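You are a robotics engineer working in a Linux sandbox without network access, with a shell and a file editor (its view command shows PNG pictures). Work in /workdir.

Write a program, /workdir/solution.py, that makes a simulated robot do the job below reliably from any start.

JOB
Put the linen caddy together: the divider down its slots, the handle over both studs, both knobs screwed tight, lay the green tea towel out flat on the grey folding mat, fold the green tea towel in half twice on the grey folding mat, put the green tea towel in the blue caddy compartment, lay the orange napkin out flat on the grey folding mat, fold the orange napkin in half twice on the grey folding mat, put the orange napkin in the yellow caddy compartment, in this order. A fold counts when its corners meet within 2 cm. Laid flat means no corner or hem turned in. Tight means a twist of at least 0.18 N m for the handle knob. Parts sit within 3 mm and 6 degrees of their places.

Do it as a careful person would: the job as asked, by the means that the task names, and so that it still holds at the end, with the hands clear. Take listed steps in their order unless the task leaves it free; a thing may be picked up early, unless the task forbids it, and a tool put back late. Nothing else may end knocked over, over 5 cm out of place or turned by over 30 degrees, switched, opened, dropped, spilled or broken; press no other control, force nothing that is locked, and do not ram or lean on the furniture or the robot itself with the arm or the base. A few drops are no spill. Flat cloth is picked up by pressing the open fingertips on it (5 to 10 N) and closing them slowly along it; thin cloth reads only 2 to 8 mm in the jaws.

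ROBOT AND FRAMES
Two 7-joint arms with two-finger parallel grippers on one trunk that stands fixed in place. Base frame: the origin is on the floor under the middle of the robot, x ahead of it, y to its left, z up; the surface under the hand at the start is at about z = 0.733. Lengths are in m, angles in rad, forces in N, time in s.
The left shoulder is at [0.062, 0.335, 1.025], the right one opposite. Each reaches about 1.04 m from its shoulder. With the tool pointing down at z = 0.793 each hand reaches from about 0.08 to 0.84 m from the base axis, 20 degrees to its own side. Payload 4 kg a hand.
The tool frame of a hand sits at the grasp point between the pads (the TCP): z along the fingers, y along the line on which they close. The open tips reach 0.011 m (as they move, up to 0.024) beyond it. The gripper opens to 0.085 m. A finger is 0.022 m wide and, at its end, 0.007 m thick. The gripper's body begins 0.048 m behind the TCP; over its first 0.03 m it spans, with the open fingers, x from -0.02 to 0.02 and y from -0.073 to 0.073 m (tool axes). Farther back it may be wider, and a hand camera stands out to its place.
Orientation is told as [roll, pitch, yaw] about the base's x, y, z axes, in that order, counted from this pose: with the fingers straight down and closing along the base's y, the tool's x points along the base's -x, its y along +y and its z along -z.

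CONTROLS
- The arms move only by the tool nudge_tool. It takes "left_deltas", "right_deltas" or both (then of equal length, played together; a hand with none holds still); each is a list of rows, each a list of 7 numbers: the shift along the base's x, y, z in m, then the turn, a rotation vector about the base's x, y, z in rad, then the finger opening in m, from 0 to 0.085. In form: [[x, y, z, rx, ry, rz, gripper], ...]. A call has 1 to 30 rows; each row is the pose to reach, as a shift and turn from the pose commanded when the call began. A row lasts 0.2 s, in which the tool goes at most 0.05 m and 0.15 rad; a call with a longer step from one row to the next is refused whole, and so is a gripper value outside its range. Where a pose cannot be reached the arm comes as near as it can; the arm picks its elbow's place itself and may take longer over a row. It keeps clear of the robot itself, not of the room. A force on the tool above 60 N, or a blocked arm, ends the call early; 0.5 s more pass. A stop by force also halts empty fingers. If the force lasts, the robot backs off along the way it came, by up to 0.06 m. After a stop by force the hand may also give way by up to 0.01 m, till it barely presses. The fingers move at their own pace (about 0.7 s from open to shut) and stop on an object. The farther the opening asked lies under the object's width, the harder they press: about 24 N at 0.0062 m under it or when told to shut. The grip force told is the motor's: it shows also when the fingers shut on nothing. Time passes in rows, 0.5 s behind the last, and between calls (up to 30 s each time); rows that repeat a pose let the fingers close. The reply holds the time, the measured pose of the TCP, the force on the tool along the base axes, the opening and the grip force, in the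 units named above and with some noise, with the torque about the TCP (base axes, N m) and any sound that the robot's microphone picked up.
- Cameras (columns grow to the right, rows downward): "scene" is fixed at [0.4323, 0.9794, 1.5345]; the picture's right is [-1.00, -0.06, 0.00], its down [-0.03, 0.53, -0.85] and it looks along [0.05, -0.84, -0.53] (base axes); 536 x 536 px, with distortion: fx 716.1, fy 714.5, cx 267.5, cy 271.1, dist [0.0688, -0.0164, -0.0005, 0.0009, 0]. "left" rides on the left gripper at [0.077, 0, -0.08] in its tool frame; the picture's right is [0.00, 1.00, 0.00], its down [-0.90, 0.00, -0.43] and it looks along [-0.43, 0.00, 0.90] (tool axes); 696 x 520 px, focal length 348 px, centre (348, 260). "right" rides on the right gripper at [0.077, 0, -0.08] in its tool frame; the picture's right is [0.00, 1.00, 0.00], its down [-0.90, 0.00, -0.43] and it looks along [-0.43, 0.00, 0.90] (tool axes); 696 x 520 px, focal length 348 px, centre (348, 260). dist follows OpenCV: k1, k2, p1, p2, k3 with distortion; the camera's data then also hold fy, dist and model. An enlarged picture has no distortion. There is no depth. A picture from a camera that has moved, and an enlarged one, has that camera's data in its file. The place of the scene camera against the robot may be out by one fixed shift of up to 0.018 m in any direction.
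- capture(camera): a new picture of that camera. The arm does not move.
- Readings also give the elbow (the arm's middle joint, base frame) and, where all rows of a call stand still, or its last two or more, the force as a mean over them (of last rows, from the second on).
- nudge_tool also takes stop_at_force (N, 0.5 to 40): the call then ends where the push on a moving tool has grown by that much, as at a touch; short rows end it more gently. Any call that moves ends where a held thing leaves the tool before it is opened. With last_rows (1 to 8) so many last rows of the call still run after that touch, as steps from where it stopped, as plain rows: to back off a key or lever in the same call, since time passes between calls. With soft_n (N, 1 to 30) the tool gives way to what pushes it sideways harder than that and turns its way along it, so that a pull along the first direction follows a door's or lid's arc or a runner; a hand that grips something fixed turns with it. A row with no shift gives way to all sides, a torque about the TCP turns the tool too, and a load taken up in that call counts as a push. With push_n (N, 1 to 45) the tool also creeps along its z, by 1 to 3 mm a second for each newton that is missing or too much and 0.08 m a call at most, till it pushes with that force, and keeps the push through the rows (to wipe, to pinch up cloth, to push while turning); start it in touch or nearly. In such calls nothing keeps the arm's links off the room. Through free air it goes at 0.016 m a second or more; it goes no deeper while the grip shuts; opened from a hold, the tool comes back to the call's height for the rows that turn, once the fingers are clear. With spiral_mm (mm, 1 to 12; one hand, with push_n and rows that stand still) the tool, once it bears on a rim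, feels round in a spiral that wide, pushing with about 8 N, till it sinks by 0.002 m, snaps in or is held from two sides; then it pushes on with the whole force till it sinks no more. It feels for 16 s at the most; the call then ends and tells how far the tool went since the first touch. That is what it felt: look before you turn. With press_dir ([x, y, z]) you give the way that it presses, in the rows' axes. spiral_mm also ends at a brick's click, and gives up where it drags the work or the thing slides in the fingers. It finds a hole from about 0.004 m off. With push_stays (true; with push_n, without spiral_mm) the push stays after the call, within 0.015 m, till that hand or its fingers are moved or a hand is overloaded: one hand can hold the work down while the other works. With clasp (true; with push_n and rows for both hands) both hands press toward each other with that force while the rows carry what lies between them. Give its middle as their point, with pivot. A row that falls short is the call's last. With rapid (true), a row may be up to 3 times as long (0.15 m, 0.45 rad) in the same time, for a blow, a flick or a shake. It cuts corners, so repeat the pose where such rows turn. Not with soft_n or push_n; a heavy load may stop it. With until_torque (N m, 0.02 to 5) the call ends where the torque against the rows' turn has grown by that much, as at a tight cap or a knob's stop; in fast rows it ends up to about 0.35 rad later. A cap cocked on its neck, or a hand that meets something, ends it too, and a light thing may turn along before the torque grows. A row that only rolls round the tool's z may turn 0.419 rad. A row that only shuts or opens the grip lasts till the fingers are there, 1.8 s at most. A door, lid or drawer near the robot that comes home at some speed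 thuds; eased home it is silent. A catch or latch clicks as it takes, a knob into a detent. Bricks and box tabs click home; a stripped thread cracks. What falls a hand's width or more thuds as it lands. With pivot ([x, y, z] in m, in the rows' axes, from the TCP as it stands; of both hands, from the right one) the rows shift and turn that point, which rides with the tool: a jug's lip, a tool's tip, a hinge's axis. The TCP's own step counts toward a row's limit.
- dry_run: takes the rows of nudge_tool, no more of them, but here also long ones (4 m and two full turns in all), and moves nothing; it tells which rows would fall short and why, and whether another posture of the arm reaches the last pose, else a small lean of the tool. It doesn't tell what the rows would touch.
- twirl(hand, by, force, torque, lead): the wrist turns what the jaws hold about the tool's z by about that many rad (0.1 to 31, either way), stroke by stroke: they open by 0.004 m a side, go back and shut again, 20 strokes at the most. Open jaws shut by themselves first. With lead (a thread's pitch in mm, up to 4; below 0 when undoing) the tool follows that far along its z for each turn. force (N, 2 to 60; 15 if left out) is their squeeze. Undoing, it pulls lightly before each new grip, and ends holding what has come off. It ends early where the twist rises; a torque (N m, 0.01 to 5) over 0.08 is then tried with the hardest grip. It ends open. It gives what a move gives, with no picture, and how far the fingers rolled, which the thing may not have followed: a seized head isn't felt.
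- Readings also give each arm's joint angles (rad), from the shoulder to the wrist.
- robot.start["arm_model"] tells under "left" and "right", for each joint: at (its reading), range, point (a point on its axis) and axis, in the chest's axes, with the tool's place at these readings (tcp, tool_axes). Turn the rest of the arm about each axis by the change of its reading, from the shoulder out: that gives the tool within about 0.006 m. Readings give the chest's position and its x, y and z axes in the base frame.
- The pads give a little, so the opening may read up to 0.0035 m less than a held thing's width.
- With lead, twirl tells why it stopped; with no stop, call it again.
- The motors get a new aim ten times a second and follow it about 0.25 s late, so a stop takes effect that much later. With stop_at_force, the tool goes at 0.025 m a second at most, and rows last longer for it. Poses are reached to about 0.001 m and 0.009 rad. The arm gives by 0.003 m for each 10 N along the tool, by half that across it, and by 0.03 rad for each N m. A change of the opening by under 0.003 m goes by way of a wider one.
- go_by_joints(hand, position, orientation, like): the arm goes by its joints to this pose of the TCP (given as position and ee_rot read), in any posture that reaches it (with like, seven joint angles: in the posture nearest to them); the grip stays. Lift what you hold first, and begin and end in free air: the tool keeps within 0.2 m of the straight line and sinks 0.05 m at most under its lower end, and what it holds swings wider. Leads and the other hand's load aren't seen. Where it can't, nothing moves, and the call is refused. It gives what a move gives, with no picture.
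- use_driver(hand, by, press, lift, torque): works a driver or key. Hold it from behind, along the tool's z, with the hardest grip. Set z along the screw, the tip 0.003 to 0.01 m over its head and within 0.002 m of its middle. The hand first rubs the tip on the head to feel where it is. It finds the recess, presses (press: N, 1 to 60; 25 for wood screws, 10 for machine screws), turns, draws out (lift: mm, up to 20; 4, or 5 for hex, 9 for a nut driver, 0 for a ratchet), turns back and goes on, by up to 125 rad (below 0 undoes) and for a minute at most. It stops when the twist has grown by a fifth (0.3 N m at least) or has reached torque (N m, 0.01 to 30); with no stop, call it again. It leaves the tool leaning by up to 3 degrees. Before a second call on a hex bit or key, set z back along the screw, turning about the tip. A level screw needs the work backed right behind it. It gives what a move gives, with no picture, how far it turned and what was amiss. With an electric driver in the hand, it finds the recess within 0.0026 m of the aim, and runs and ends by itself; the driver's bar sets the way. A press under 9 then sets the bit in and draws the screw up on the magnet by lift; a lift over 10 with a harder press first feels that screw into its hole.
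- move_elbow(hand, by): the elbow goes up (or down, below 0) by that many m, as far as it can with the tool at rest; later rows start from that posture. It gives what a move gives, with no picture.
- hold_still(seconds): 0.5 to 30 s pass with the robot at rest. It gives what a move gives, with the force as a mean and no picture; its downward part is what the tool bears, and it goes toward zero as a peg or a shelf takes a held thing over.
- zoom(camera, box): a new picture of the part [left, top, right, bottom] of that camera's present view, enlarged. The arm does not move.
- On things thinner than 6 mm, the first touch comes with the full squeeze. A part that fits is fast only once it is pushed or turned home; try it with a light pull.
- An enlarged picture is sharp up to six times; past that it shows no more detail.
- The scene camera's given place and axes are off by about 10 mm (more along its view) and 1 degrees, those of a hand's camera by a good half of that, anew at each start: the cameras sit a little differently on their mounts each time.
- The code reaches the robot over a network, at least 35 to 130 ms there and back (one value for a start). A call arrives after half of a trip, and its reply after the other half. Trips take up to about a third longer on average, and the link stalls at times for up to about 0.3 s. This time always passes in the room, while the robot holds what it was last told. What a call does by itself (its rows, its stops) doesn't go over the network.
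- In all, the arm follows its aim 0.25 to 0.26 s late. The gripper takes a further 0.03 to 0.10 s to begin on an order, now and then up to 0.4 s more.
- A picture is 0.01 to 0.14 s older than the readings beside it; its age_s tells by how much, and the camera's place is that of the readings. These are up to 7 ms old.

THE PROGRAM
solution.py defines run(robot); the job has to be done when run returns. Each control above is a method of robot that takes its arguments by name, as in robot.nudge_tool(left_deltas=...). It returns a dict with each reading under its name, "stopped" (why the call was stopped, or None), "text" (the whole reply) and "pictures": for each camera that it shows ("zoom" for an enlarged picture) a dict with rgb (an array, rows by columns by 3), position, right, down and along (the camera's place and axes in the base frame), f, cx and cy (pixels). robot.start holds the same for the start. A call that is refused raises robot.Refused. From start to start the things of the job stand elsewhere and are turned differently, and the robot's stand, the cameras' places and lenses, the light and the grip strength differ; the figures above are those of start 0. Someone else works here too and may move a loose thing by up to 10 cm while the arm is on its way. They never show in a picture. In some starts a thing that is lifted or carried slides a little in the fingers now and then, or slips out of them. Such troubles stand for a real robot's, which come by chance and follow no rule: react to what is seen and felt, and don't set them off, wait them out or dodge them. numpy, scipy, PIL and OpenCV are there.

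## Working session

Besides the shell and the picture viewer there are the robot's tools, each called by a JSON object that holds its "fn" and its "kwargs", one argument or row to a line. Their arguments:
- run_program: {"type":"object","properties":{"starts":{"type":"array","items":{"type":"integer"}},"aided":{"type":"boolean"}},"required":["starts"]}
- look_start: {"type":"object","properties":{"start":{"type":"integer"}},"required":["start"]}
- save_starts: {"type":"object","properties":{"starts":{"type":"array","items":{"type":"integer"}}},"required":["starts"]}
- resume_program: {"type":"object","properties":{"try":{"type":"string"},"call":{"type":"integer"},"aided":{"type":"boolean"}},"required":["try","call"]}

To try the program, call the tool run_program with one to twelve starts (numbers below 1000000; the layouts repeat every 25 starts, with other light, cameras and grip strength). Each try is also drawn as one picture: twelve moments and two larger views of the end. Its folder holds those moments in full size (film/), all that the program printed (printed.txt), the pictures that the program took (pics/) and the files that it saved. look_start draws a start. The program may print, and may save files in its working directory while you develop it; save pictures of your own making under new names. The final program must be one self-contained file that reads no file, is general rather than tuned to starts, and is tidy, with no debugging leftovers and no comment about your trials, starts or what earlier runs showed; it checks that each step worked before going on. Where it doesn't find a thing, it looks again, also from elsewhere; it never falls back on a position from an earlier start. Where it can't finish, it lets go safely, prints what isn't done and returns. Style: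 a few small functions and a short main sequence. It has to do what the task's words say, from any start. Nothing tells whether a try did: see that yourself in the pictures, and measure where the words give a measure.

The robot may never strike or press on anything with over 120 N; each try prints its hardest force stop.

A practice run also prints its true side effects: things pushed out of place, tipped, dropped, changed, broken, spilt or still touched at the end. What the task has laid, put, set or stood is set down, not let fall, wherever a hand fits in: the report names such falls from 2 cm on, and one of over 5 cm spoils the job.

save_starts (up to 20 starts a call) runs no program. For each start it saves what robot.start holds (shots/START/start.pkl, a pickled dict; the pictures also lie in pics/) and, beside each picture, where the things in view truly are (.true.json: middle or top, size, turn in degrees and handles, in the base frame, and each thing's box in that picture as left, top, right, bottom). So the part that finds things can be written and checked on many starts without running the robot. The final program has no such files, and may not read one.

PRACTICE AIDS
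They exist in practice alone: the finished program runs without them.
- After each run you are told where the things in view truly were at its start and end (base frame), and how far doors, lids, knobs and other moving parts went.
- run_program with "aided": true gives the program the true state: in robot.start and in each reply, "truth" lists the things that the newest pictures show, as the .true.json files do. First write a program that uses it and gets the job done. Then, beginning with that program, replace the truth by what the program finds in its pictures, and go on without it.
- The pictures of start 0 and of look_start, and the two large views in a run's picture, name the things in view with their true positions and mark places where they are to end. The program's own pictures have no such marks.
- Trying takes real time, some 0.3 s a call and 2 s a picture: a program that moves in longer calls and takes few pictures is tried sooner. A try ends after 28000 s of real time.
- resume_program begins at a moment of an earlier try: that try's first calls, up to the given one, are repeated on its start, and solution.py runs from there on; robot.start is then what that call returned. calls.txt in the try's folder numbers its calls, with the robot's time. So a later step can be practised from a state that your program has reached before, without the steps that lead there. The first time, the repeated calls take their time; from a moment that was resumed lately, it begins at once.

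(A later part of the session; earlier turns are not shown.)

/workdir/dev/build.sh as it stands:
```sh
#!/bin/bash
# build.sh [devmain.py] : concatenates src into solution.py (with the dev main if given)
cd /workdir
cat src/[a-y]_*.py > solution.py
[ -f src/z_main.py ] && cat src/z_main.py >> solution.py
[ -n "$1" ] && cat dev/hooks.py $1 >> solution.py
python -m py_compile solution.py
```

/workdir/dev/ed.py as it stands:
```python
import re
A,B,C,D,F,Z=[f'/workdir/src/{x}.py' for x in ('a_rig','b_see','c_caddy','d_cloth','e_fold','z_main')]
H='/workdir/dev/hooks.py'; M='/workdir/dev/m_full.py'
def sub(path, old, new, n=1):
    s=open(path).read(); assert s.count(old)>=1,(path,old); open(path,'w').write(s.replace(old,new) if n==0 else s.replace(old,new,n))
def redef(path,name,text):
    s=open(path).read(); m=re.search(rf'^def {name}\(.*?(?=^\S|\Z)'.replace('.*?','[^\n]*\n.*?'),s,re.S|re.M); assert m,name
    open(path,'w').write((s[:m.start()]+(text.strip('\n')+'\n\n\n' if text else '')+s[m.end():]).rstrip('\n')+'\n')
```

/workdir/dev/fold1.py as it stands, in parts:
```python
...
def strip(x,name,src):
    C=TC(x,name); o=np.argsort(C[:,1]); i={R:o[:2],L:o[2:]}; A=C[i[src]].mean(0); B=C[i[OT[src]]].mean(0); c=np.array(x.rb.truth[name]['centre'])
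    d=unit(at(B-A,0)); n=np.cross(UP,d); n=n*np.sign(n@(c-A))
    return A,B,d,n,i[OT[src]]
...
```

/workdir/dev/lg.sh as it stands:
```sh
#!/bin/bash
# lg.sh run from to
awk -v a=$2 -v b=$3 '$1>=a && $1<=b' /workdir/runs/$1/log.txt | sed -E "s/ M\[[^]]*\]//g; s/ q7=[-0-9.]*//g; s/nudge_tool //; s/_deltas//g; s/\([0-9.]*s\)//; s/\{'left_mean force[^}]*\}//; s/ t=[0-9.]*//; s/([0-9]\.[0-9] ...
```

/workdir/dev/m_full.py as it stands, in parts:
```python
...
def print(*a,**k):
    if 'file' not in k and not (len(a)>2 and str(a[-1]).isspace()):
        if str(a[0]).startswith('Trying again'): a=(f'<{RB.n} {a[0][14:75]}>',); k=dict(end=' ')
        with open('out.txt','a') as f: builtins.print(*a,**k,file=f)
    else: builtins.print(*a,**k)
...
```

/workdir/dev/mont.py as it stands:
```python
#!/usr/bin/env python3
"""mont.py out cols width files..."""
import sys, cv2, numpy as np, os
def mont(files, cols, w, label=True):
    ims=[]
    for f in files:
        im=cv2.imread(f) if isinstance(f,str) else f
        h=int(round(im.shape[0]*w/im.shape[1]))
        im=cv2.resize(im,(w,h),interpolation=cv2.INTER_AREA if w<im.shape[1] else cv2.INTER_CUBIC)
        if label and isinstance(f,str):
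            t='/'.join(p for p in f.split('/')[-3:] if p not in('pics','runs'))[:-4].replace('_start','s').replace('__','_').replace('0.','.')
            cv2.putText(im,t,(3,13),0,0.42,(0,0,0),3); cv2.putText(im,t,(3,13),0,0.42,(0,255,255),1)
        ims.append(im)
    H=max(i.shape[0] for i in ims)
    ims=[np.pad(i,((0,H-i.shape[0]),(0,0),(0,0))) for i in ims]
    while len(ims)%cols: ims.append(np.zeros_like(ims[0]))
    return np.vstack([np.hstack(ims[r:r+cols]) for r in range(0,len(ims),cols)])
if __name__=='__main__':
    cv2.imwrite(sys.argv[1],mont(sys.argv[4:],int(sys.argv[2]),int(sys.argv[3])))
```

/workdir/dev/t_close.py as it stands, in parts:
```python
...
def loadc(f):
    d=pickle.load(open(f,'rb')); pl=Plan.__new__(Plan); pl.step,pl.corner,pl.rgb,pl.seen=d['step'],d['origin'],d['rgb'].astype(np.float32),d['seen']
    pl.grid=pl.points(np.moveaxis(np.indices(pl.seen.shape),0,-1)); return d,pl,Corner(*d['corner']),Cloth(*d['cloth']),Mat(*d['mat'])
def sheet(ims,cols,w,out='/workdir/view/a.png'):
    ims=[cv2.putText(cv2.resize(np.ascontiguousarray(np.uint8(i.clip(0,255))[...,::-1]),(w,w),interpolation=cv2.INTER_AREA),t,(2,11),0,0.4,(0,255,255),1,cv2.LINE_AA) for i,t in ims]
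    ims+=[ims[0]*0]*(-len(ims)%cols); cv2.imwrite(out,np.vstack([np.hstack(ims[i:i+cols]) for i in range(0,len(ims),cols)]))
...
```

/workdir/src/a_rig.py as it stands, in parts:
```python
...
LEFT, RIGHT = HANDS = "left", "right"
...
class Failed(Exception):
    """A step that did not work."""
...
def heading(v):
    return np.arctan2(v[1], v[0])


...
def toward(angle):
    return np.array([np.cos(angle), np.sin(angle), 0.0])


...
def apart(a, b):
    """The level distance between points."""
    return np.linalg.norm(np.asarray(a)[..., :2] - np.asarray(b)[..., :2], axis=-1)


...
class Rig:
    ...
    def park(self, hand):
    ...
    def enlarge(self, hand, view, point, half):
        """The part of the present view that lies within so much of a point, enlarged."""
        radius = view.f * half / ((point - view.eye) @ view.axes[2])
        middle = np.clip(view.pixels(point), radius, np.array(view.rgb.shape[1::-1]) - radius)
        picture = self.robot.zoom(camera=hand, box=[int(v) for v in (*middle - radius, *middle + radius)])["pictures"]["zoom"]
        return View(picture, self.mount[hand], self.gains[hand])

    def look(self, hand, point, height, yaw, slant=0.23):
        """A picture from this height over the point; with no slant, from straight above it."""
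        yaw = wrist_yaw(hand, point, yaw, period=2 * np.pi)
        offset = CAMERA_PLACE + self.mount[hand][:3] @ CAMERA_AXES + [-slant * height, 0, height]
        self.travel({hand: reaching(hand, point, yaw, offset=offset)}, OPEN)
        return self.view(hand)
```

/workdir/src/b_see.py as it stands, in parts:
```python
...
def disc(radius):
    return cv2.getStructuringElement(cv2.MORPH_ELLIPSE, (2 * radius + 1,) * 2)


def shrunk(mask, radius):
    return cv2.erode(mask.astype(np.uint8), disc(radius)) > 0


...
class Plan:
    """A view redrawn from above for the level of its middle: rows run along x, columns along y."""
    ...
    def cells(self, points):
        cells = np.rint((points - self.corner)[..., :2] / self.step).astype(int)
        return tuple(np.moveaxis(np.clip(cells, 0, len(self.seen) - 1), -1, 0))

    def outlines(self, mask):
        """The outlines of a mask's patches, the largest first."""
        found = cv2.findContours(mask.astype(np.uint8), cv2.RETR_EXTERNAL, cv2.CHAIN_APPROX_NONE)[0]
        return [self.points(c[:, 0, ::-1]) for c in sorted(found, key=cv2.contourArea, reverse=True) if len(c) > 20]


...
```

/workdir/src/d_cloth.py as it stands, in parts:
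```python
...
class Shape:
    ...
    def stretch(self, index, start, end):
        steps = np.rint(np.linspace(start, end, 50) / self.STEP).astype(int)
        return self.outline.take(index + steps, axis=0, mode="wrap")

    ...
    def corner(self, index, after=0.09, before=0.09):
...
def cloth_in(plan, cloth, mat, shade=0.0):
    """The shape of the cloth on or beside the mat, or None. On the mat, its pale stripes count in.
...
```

View /workdir/view/a.png

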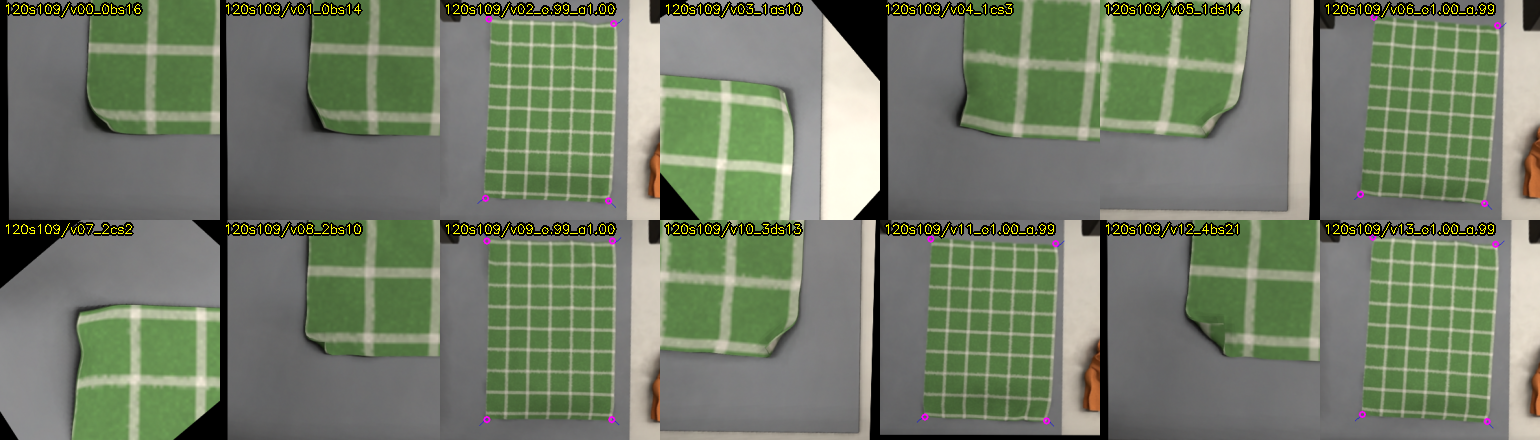

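```bash
cd /workdir; dev/build.sh; cat > /tmp/t.py <<'E'
import sys; sys.path.insert(0,'/workdir/dev')
from t_close import *
R=[]
for f in sorted(glob.glob(f'/workdir/runs/11[67]_*/c*t.pkl')):
    d,pl,c,cloth,mat=loadc(f); s=cloth_in(pl,cloth,mat,0.6); i=np.argmin(apart(s.outline,c.point-0.03*c.inward)); k=s.corner(i,0.07,0.07)
    T=np.array(d['truth']['own_corners']); t=T[np.argmin(apart(T,c.point))]
    o=s.outline; w=apart(np.roll(o,7,0),np.roll(o,-7,0)).take(range(i-12,i+13),mode='wrap').min()
    R.append((round(w*1000,1),f"s{k.short*1000:.0f} a{(t-k.point)@k.inward*1000:.0f} z{(t[2]-.734)*1000:.0f}"))
print(' | '.join(f'{a} {b}' for a,b in sorted(R)))
ims=[]
for f in sorted(glob.glob(f'/workdir/runs/11[67]_*/c*[FN].pkl')):
    d,pl,c,cloth,mat=loadc(f); T=np.array(d['truth']['own_corners'])[d['order']]; r,cc=pl.cells(c.point+0.03*c.inward)
    ims.append((pl.rgb[r-110:r+110,cc-110:cc+110],f"{f.split('start')[1][:3]} m{np.linalg.norm(T[:,None]-T,axis=2).max()*1000:.0f} xy{apart(T[:,None],T).max()*1000:.0f}"))
sheet(ims,8,220)
E
python /tmp/t.py
```

```text
12.8 s-9 a-19 z3 | 14.4 s-3 a-7 z1 | 17.5 s-1 a-3 z3 | 17.6 s-2 a-2 z0 | 18.0 s-1 a-2 z0 | 18.0 s1 a-0 z0 | 18.7 s-7 a0 z0 | 18.7 s1 a-3 z14 | 18.8 s1 a2 z0 | 19.0 s1 a0 z0 | 19.3 s4 a2 z0 | 19.4 s-1 a-1 z0 | 19.5 s2 a-1 z2 | 19.8 s0 a-3 z2 | 19.8 s4 a2 z0 | 19.9 s1 a-0 z0 | 19.9 s3 a3 z0 | 19.9 s4 a6 z0 | 20.0 s1 a-2 z3 | 20.1 s0 a2 z0 | 20.1 s2 a-0 z0 | 20.1 s5 a3 z2 | 20.1 s6 a4 z0 | 20.3 s-4 a-3 z1 | 20.5 s1 a1 z0 | 20.5 s3 a3 z0 | 20.6 s7 a3 z6 | 20.8 s-0 a-2 z0 | 20.8 s0 a-1 z0 | 20.8 s7 a7 z0 | 20.9 s3 a-6 z2 | 20.9 s5 a4 z0 | 20.9 s8 a3 z7 | 21.0 s1 a-7 z0 | 21.0 s4 a3 z0 | 21.0 s7 a4 z6 | 21.0 s8 a8 z0 | 21.2 s3 a1 z0 | 21.3 s2 a2 z1 | 21.3 s3 a2 z0 | 21.3 s6 a5 z2 | 21.4 s-4 a-5 z0 | 21.7 s5 a1 z5 | 21.8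 s3 a-1 z7 | 21.8 s5 a3 z2 | 21.8 s8 a4 z11 | 22.0 s12 a16 z9 | 22.1 s4 a4 z0 | 22.2 s6 a4 z0 | 22.2 s8 a6 z11 | 22.3 s5 a5 z0 | 22.4 s3 a5 z0 | 22.4 s7 a6 z2 | 22.7 s-0 a-5 z3 | 22.7 s3 a2 z2 | 22.7 s6 a3 z9 | 23.0 s7 a4 z11 | 23.1 s16 a19 z12 | 23.1 s3 a1 z4 | 23.4 s4 a3 z4 | 23.5 s7 a5 z0 | 23.7 s22 a20 z19 | 23.9 s10 a6 z11 | 23.9 s6 a4 z7 | 24.1 s6 a4 z9 | 24.1 s6 a6 z0 | 24.1 s8 a6 z15 | 24.3 s11 a12 z8 | 24.5 s12 a13 z9 | 24.6 s6 a1 z8 | 24.7 s13 a23 z0 | 24.7 s16 a18 z21 | 25.2 s6 a4 z9 | 25.3 s8 a9 z13 | 25.5 s3 a1 z10 | 25.7 s10 a7 z10 | 25.7 s11 a9 z16 | 26.1 s17 a15 z15 | 26.3 s10 a8 z0 | 26.3 s18 a20 z24
```

View /workdir/view/a.png

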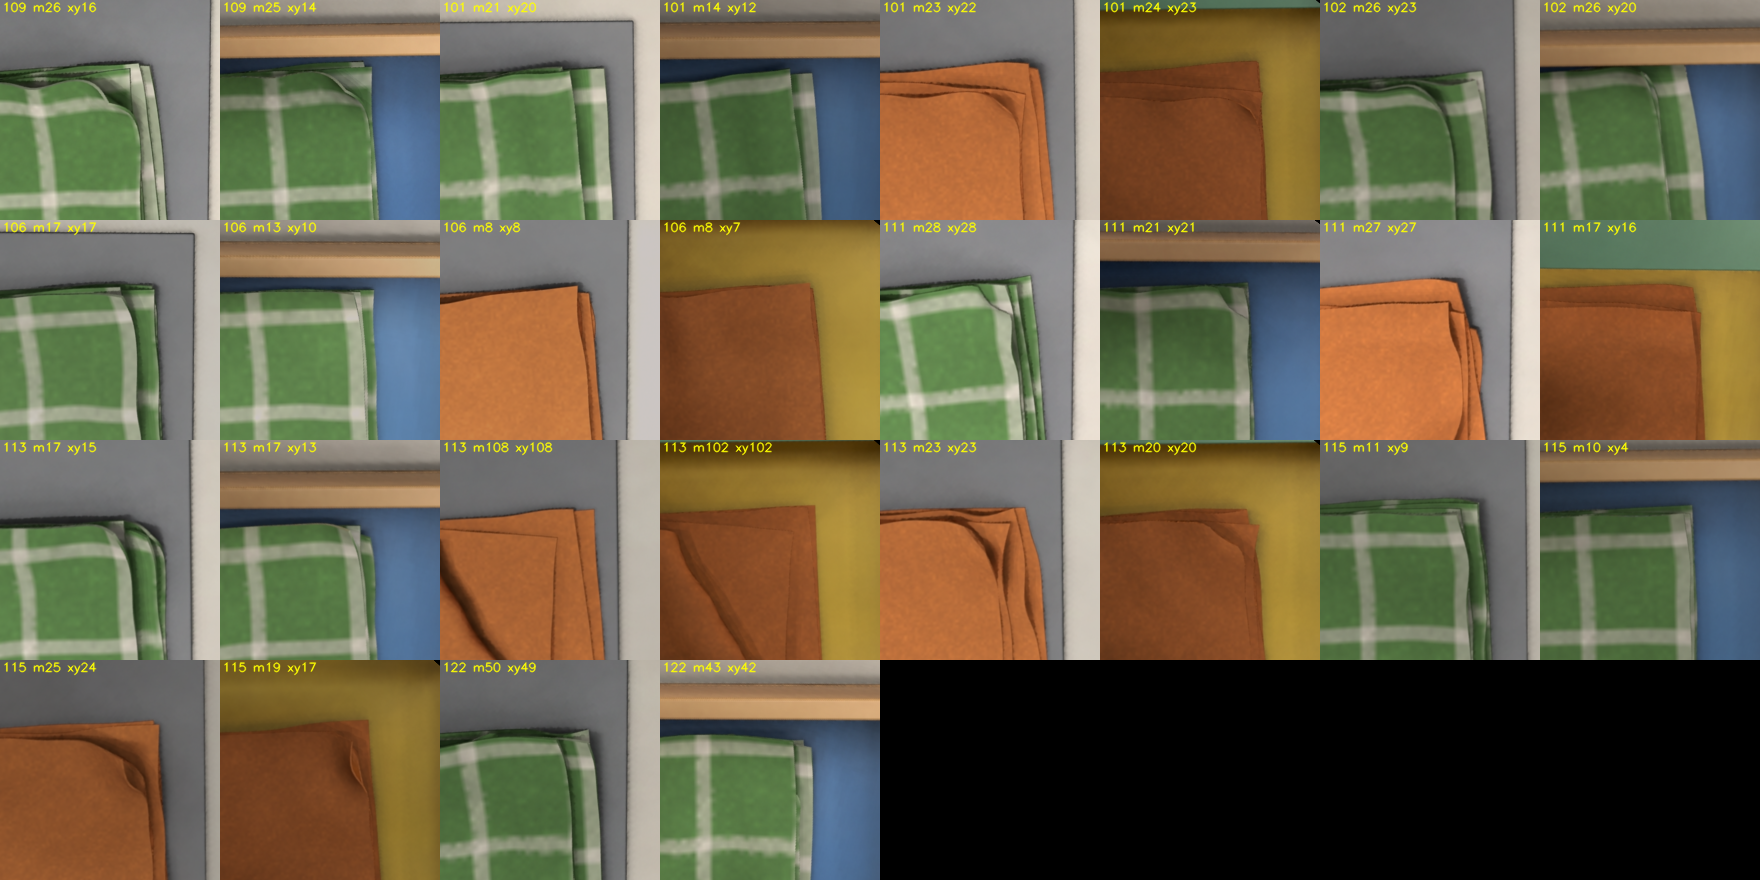

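```bash
cd /workdir; cat > dev/recs.py <<'E'
import sys,json,glob
for f in sorted(glob.glob(f'/workdir/runs/{sys.argv[1]}_*/rec.jsonl')):
    for l in open(f):
        r=json.loads(l); s=lambda k:str(r.get(k)).replace(' ','').replace('],[','|').strip('[]')
        if r['what']=='flat': print('\n'+f.split('start')[1].split('/')[0],r['cloth'][0],r['n'],r['tips'],'top',r['top'],end=' ')
        if r['what']=='turn': print('T',s('rel'),end=' ')
        if r['what']=='over': print('c',r['w'].get('c'),str([x[:2] for x in r['w'].get('at',[])[1:3]]).replace(' ',''),end=' ')
        if r['what'] in('F','IN'): print('\n    ',r['what'],r['m'],s('rel'),'s',s('sides'),s('stray'),r.get('spread',''),'' if r['ok'] else 'NO',end=' ')
E
python dev/recs.py 117; echo; dev/lg.sh 117_start118 519 528 | cut -c1-260; python dev/mont.py view/a.png 6 260 runs/117_start113/v{26,31,32,33}_* runs/117_start111/v{32,37}_* runs/117_start122/v{14,15}_* runs/117_start101/v{24,25}_* runs/117_start106/v{30,31}_*
```

```text
100 g 329 b-3/2/1 a-1/5/5 d-3/6/1 c-0/0/5 top 28 T 3,4,-8|2,2,-1 
100 g 477 a-0/0/6 b3/6/4 c2/10/5 d8/16/10 top 25 T 7,4,-3|2,21,-15 
101 g 170 a-6/0/4 b-5/0/1 c-2/3/5 d3/13/3 top 16 T -5,0,-2|-9,1,-1 c 2.8 [[-10,32],[-16,32]] 
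     F _m21 1,-5,-2|-2,-15,6|-2,-20,5 s 148,204,142,209 5   
     IN _m14 3,-5,-2|-4,-11,7|-3,-11,5 s 150,203,146,210 5   
101 o 311 b-3/0/2 c-7/0/2 d9/8/8 a-5/3/-1 top 9 T 4,-3,1|9,-4,-2 c 1.7 [[-19,27],[-10,25]] 
     F _m23 3,4,1|19,-11,6|16,-2,-1 s 156,156,156,156 5   
     IN _m24 1,0,-1|23,-3,7|16,3,0 s 154,152,159,159 6   
102 g 443 a1/0/6 b7/0/8 c1/8/6 d10/24/8 top 25 T 4,4,-2|-4,3,-2 c 3.5 [[-13,28],[-16,29]] 
     F _m26 -4,3,-2|3,-16,15|2,-19,11 s 148,210,148,204 6   
     IN _m26 -2,0,-2|1,-20,14|3,-18,11 s 155,212,152,200 4   
102 o 751 d4/0/4 c4/1/6 b4/10/6 a-1/4/3 top 11 T 4,2,-1|0,0,-3 c 2.0 [[-15,25],[-16,25]] 
106 g 167 c-8/0/4 d-12/2/3 a-2/9/4 b-2/0/2 top 10 T -2,2,0|-2,0,-6 c 2.3 [[-19,27],[-19,27]] 
     F _m17 -1,-2,-1|1,-13,9|-1,-17,2 s 145,205,145,204 5   
     IN _m13 4,-3,-2|1,-10,9|1,-7,2 s 147,203,150,208 5   
106 o 397 c3/0/10 d2/0/7 a-4/0/2 b-1/2/2 top 9 T 0,-2,0|-2,0,-1 c 2.0 [[-18,26],[-19,27]] 
     F _m8 2,0,-1|-5,-4,1|0,-5,1 s 156,154,155,160 4   
     IN _m8 4,-2,-1|-3,-1,2|0,0,1 s 132,143,148,152 2   
111 g 286 b-3/7/1 a-7/0/5 d15/0/11 c3/14/5 top 15 T 5,2,-11|17,-11,1 c 2.2 [[-21,29],[-5,18]] 
     F _m28 -2,5,-6|16,-16,0|0,-5,1 s 141,203,135,207 7   
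     IN _m21 -2,0,-4|14,-13,1|0,-1,3 s 132,208,138,204 4   
111 o 501 a1/4/4 d-3/0/5 c10/0/2 b5/0/8 top 13 T 7,-27,-2|7,-2,-1 c 2.2 [[-23,23],[-17,24]] 
     F _m27 25,9,-2|10,-5,-1|15,4,1 s 153,160,159,149 4   
     IN _m17 16,4,-1|12,0,2|13,5,1 s 149,153,163,162 4   
113 g 202 c-3/3/2 d-2/0/4 a10/15/7 b4/0/6 top 16 T -1,0,-2|0,-1,-4 c 2.4 [[-16,30],[-16,30]] 
     F _m17 0,1,-2|-5,-13,6|-7,-12,-4 s 146,208,147,210 8   
     IN _m17 4,-2,-3|-6,-10,8|-6,-5,0 s 148,203,147,217 5   
113 o 389 d-1/0/6 c3/0/5 b10/9/3 a-2/2/1 top 10 T 9,1,-1|7,2,-2 c 1.7 [[-7,50],[-14,55]] 
     F  1,10,-1|51,-86,0|14,-7,1 s 165,157,168,160 8   
     IN  -1,3,-1|53,-83,0|12,-7,1 s 151,152,158,158 3   
113 o 650 d3/0/7 a-0/3/-0 b11/0/9 c4/0/8 top 9 T 5,0,-1|12,-5,-4 c 1.9 [[-19,24],[-3,18]] 
     F _m23 0,5,0|13,-14,4|6,0,4 s 162,161,161,151 6   
     IN _m20 -1,-1,0|13,-13,4|6,6,4 s 149,150,160,157 3   
115 g 257 c-6/0/3 d-8/2/2 a-4/9/1 b5/0/8 top 10 T -2,-1,-3|-1,1,-5 c 2.5 [[-23,27],[-22,28]] 
     F _m11 1,0,-2|3,-8,5|3,-8,0 s 143,207,145,199 4   
     IN _m10 3,-3,-2|2,-3,8|4,-1,2 s 147,201,146,207 4   
115 o 554 c-2/0/3 b9/9/9 a4/11/6 d-1/0/3 top 12 T -4,2,0|-12,5,-12 c 2.0 [[-4,15],[-18,23]] 
     F _m25 -2,-3,0|8,-12,20|15,-19,2 s 157,158,155,154 2   
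     IN _m19 4,-2,-1|8,-5,16|16,-6,0 s 151,145,158,153 3   
118 g 511 d1/2/4 c-2/0/4 b11/12/9 a5/11/6 top 13 T 146,-218,8|10,51,8 
118 g 692 b11/9/7 a-4/1/3 d-1/7/4 c5/11/5 top 12 T 6,7,-12|1,-3,-5 c 2.6 [[-16,32],[-12,32]] 
122 g 249 a-3/1/2 b15/21/7 c-0/11/4 d-0/7/5 top 22 T -6,2,-10|-14,17,-23 c 3.3 [[10,6],[-17,31]] 
     F _m50 -1,-4,-11|-2,-14,3|26,-42,-7 s 147,208,143,208 4   
     IN _m43 -1,-5,-10|-4,-9,5|24,-35,-6 s 151,204,145,210 4   
122 o 703 c-1/0/1 b16/19/7 a-3/2/3 d-0/0/4 top 20 T 2,-1,0|-25,25,-12 c 2.3 [[8,0],[-17,23]] 
519 {push_n: 8,left: 9,right: 9} | L p[.564,-.065,.758] r[.002,.002,-1.592] F[-1.1,-.1,8.1] o.006 g1.8 | R p[.557,-.324,.758] r[.005,.0,-1.592] F[-.6,-.1,7.5] o.002 g18.5 
520 {left: 3,right: 3} | L p[.562,-.060,.809] r[-.002,.004,-1.592] F[.1,-.6,-.4] o.0 g12.6 | R p[.555,-.325,.812] r[-.002,-.002,-1.592] F[-.3,-.1,.6] o.002 g17.7
521 {left: 19,right: 19} | L p[.175,-.065,.948] r[-.648,-.007,-1.567] F[-.1,-.4,.6] o.0 g12.7 | R p[.175,-.322,.944] r[-.649,-.002,-1.574] F[.9,.2,-.9] o.002 g18.1
522 {left: 10,right: 10} | L p[.244,-.062,.888] r[-.552,.0,-1.571] F[-.5,-.6,.7] o.0 g13.2 | R p[.245,-.327,.891] r[-.557,.0,-1.566] F[-.2,-.1,.3] o.002 g17.4
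523 {left: 17,right: 17} | L p[.602,-.060,.774] r[-.278,-.124,-1.553] F[-.5,.1,1.0] o.0 g12.4 | R p[.607,-.323,.77] r[-.449,.002,-1.569] F[-.2,.2,.1] o.002 g17.6
524 {left: 1} | L p[.602,-.060,.775] r[-.278,-.124,-1.553] F[-.3,-.3,-.7] o.044 g.0 
525 {left: 2} | L p[.618,-.053,.830] r[-.272,-.122,-1.55] F[-.1,-1.0,-.2] o.044 g.0
526 {left: 8} | L p[.494,-.159,.808] r[.0,-.305,-1.573] F[.1,.7,-.4] o.070 g.1
527 {left: 3} | L p[.492,-.178,.767] r[-.001,-.295,-1.572] F[-.1,-.2,.0] o.069 g.1
528 {left: 1,stop_at_force: 3} | L p[.493,-.176,.751] r[.0,-.293,-1.572] F[.8,.4,1.5] o.07 g.1 STOP:stopped in row 1 (left hand): the force on the tool changed by as much as was asked; the commanded pose now lies on the rows line,
```

View /workdir/view/a.png

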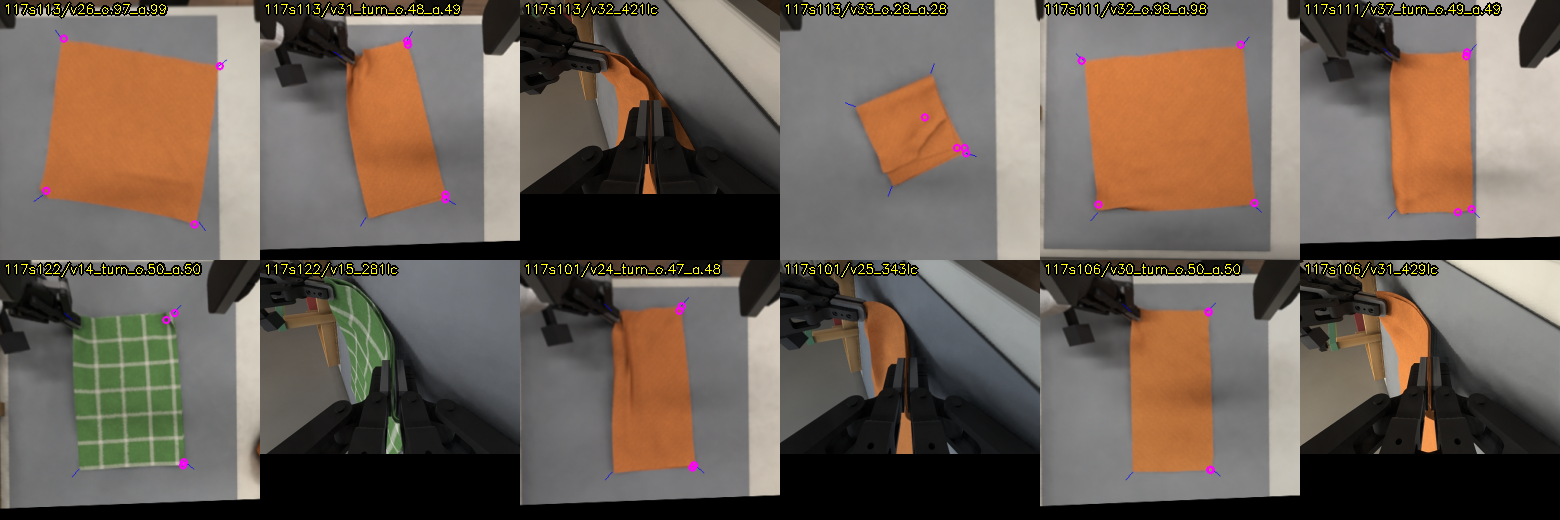

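```bash
cd /workdir; dev/lg.sh 117_start113 397 408 | cut -c1-210 | grep -v "^40[235]"; dev/lg.sh 117_start106 415 416 | cut -c1-210; python - <<'E'
import json,glob
for f in sorted(glob.glob('/workdir/runs/117_*/rec.jsonl')):
    for l in open(f):
        r=json.loads(l)
        if r['what']=='turn' and '100' not in f: print(f[-13:-10],r['cloth'][0],r['T'][0][:2],r['T'][1][:2],r['sides'],r['stray'],r['whole'],r['w'])
E
```

```text
397 {push_n: 8,left: 9,right: 9} | L p[.571,.001,.758] r[.002,.0,-1.744] F[-.9,-.5,8.8] o.001 g16.0 | R p[.523,-.273,.758] r[.007,-.004,-1.738] F[-.2,.6,7.8] o.002 g23.4 
398 {left: 3,right: 3} | L p[.566,.004,.811] r[-.003,.003,-1.738] F[.4,.6,.7] o.001 g16.1 | R p[.521,-.274,.811] r[-.009,.002,-1.738] F[-.8,.2,-.6] o.002 g24.1
399 {left: 16,right: 16} | L p[.223,-.013,.893] r[-.647,-.002,-1.567] F[.5,1.3,-.7] o.001 g16.4 | R p[.222,-.294,.895] r[-.646,.0,-1.571] F[.2,.4,.6] o.002 g23.7
400 {left: 10,right: 10} | L p[.290,-.014,.836] r[-.553,-.002,-1.573] F[-1.1,.8,.0] o.001 g15.7 | R p[.288,-.293,.835] r[-.552,-.005,-1.571] F[-.1,-.5,-.3] o.002 g23.7
401 {left: 14,right: 14} | L p[.597,-.012,.773] r[-.337,-.068,-1.555] F[.2,-.9,-.2] o.001 g16.5 | R p[.602,-.294,.771] r[-.452,.005,-1.569] F[.5,.3,-1.0] o.002 g23.3
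404 {left: 8} | L p[.516,-.116,.805] r[-.004,-.3,-1.571] F[.2,-.5,.4] o.070 g.0
406 {left: 1,stop_at_force: 3} | L p[.512,-.137,.753] r[.002,-.297,-1.573] F[.0,-.4,1.7] o.070 g.4 STOP:stopped in row 1 (left hand): the force on the tool changed by as much as was asked; the commanded pose no
407 {left: 18,right: 18} | L p[.548,-.136,.751] r[.0,.002,3.14] F[.4,.1,.2] o.070 g.0 | R p[.399,-.224,.772] r[-.448,.002,3.14] F[-.3,-.1,.3] o.002 g23.8
408 {left: 8} | L p[.555,-.116,1.077] r[.115,.108,-3.135] F[.0,.4,-.7] o.085 g.0
415 {left: 18,right: 18} | L p[.591,-.134,.750] r[-.004,-.002,3.14] F[-.7,.1,4.2] o.070 g1.1 | R p[.443,-.223,.771] r[-.407,.002,-3.136] F[.6,.2,-.3] o.002 g3.4
416 {left: 8} | L p[.582,-.111,1.064] r[.141,.145,-3.133] F[.0,.3,.2] o.085 g.0
101 g [715, -66] [423, -81] [197, 288, 209, 298] 7 False {'left': 5.0, 'right': 5.1}
101 o [722, -67] [410, -92] [133, 313, 162, 314] 6 False {'left': 6.7, 'right': 5.5}
102 g [663, -68] [382, -87] [202, 291, 205, 290] 6 False {'left': 8.0, 'right': 2.8}
102 o [690, -75] [382, -80] [155, 314, 155, 315] 7 False {'left': 2.0, 'right': 1.9}
106 g [717, -71] [425, -76] [201, 292, 202, 289] 5 False {'left': 2.4, 'right': 2.4}
106 o [737, -74] [429, -79] [153, 315, 156, 311] 6 False {'left': 1.8, 'right': 2.0}
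111 g [660, -69] [374, -84] [197, 290, 206, 288] 5 False {'left': 2.1, 'right': 1.9}
111 o [692, -69] [385, -78] [153, 310, 154, 309] 10 False {'left': 6.5, 'right': 7.7}
113 g [668, -81] [379, -83] [202, 294, 204, 289] 7 False {'left': 2.6, 'right': 2.4}
113 o [655, -36] [354, -111] [135, 324, 163, 318] 9 False {'left': 1.9, 'right': 2.1}
113 o [679, -68] [376, -86] [155, 316, 154, 312] 9 False {'left': 2.0, 'right': 1.9}
115 g [666, -64] [373, -81] [196, 289, 202, 286] 7 False {'left': 2.4, 'right': 2.4}
115 o [693, -72] [392, -91] [149, 310, 156, 312] 6 False {'left': 2.0, 'right': 2.0}
118 g [245, -79] [274, -290] [228, 181, 176, 113] 15 False {'left': 6.8, 'right': 2.1}
118 g [658, -74] [374, -84] [194, 290, 208, 293] 9 False {'left': 2.1, 'right': 5.5}
122 g [670, -66] [386, -99] [201, 291, 208, 293] 11 False {'left': 2.2, 'right': 2.1}
122 o [690, -66] [408, -108] [153, 314, 155, 312] 6 False {'left': 1.7, 'right': 1.8}
```

```bash
cd /workdir; python - <<'E'
import sys; sys.path.insert(0,'/workdir/dev')
from ed import *
redef(D,'close_up','''
def close_up(rig, mat, corner):
    """An enlarged plan of a corner, seen aslant from outside, so that what stands higher seems to end short."""
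    point, yaw = corner.point + 0.025 * corner.inward, heading(np.maximum(corner.inward, [0, -1, 0]))
    rig.park(LEFT)
    view = rig.look(RIGHT, np.minimum(point, mat.high - [0.09, -1, -1]), 0.3, yaw, 0.45)
    return Plan(rig.enlarge(RIGHT, view, point, 0.075), point, 0.08, 0.0005)
''')
redef(D,'examined','''
def corner_in(plan, mat, cloth, corner):
    """The shape in a close-up, and its corner."""
    shape = cloth_in(plan, cloth, mat, 0.6)
    if shape is None:
        raise Failed(f"the {cloth.name} is not where it was seen")
    return shape, shape.corner(np.argmin(apart(shape.outline, corner.point - 0.03 * corner.inward)), 0.07, 0.07)


def curl(shape, corner):
    """Grows with how short and how blunt a corner ends."""
    chords = apart(shape.stretch(corner.index, -0.038, 0.01), shape.stretch(corner.index, -0.01, 0.038))
    return corner.short + 1.5 * (chords.min() - 0.0205)


def spread(shape, corner):
    """How far apart the layers at a corner end, from the dark lines under their hems."""
    plan, light = shape.plan, cv2.GaussianBlur(np.log(shape.plan.rgb[..., :2].max(axis=2) + 1), (0, 0), 0.7)
    dark = cv2.morphologyEx(light, cv2.MORPH_BLACKHAT, disc(4)) > 0.1
    lines = np.vstack([corner.point, *plan.outlines(dark & shrunk(binary_fill_holes(shape.mask), 3))]) - corner.point
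    depths = lines @ np.transpose([toward(heading(corner.inward) + side * (np.pi - corner.angle) / 2) for side in (1, -1)])
    depths = depths[depths.max(axis=1) < 0.035 + depths.min(axis=1)]
    return np.hypot(*np.max(depths * (depths <= depths[:, ::-1]), axis=0))
''')
E
dev/build.sh; cat > dev/t_spread.py <<'E'
import sys; sys.path.insert(0,'/workdir/dev')
from t_close import *
ims=[]
for f in sorted(glob.glob(f'/workdir/runs/{sys.argv[1]}_*/c*F.pkl')):
    d,pl,c,cloth,mat=loadc(f); T=np.array(d['truth']['own_corners'])[d['order']]; r,cc=pl.cells(c.point+0.03*c.inward)
    s,k=corner_in(pl,mat,cloth,c); im=pl.rgb.copy()
    light=cv2.GaussianBlur(np.log(pl.rgb[..., :2].max(axis=2) + 1), (0, 0), 0.7); dark = cv2.morphologyEx(light, cv2.MORPH_BLACKHAT, disc(4)) > 0.1
    for o in pl.outlines(dark & shrunk(binary_fill_holes(s.mask), 3)): im[pl.cells(o)]=(255,0,255)
    cv2.circle(im,tuple(int(c) for c in pl.cells(k.point)[::-1]),3,(0,0,255),-1)
    ims.append((im[r-110:r+110,cc-110:cc+110],f"{f.split('start')[1][:3]} m{np.linalg.norm(T[:,None]-T,axis=2).max()*1000:.0f} xy{apart(T[:,None],T).max()*1000:.0f} S{spread(s,k)*1000:.0f}"))
sheet(ims,int(sys.argv[2]),int(sys.argv[3]))
E
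python dev/t_spread.py "11[67]" 7 220
```

```text
(no output)
```

View /workdir/view/a.png

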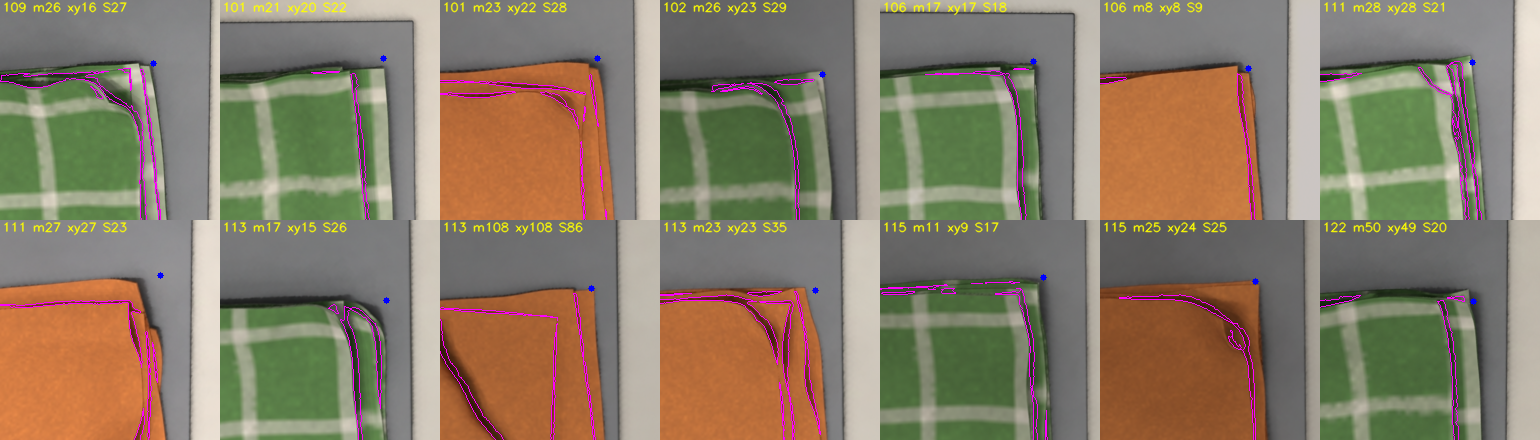

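```bash
cd /workdir; for s in 113 115 102 122; do grep orange runs/117_start$s/out.txt | grep -oE "\|[0-9]+@[0-9]+ o[0-9]+ [^|]*<[0-9]+ (the pinch|a move|the cloth|the arm)" | tr '\n' ' '; echo; done; python dev/mont.py view/a.png 10 170 runs/117_start113/v{23,39,40,43,44,45}_* runs/117_start115/v{19,20,23,26,27}_* runs/117_start102/v{34,35,37,38,39,40,41}_* runs/117_start122/v{22,25,27,28,30,31,34,35,37,40,42}_*
```

```text
|23@348 o93 r0.1 <352 the pinch |39@515 o51 r0.0 <519 the pinch |40@523 o52 r0.2 <527 the pinch |43@559 o87 r2.0 l0.0 <567 the pinch |44@574 o86 r1.6 l0.1 <582 the pinch 
|19@356 o27 Dr0.1 <360 the pinch |20@364 o26 Dr0.0 <368 the pinch |23@400 o52 r2.0 l1.2 <413 the cloth |26@452 o69 r1.9 l0.0 <460 the pinch |27@467 o68 r0.0 <471 the pinch 
|34@552 o35 l1.7 r7.7 <562 a move |35@572 o61 r1.8 l0.1 <580 the pinch |37@605 o78 l0.1 <610 the pinch |40@643 o49 r1.8 l7.0 <652 a move |41@661 o54 l0.1 <666 the pinch 
|22@348 o37 Dr0.4 <352 the pinch |25@392 o82 r1.7 l0.0 <400 the pinch |30@471 o57 r5.0 l0.1 <479 the pinch |31@486 o57 l0.8 [OOR 492r arm33] [OOR 493r arm19] [OOR 494r arm39] <494 the arm |32@504 o56 D[OOR 505r arm25] <506 the arm |34@521 o35 l0.0 <526 the pinch |35@531 o35 l0.3 <536 the pinch |37@551 o39 r0.8 l0.3 <559 the pinch |40@594 o46 r2.3 l0.0 <602 the pinch |42@627 o74 r1.7 l0.9 <637 a move 
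```

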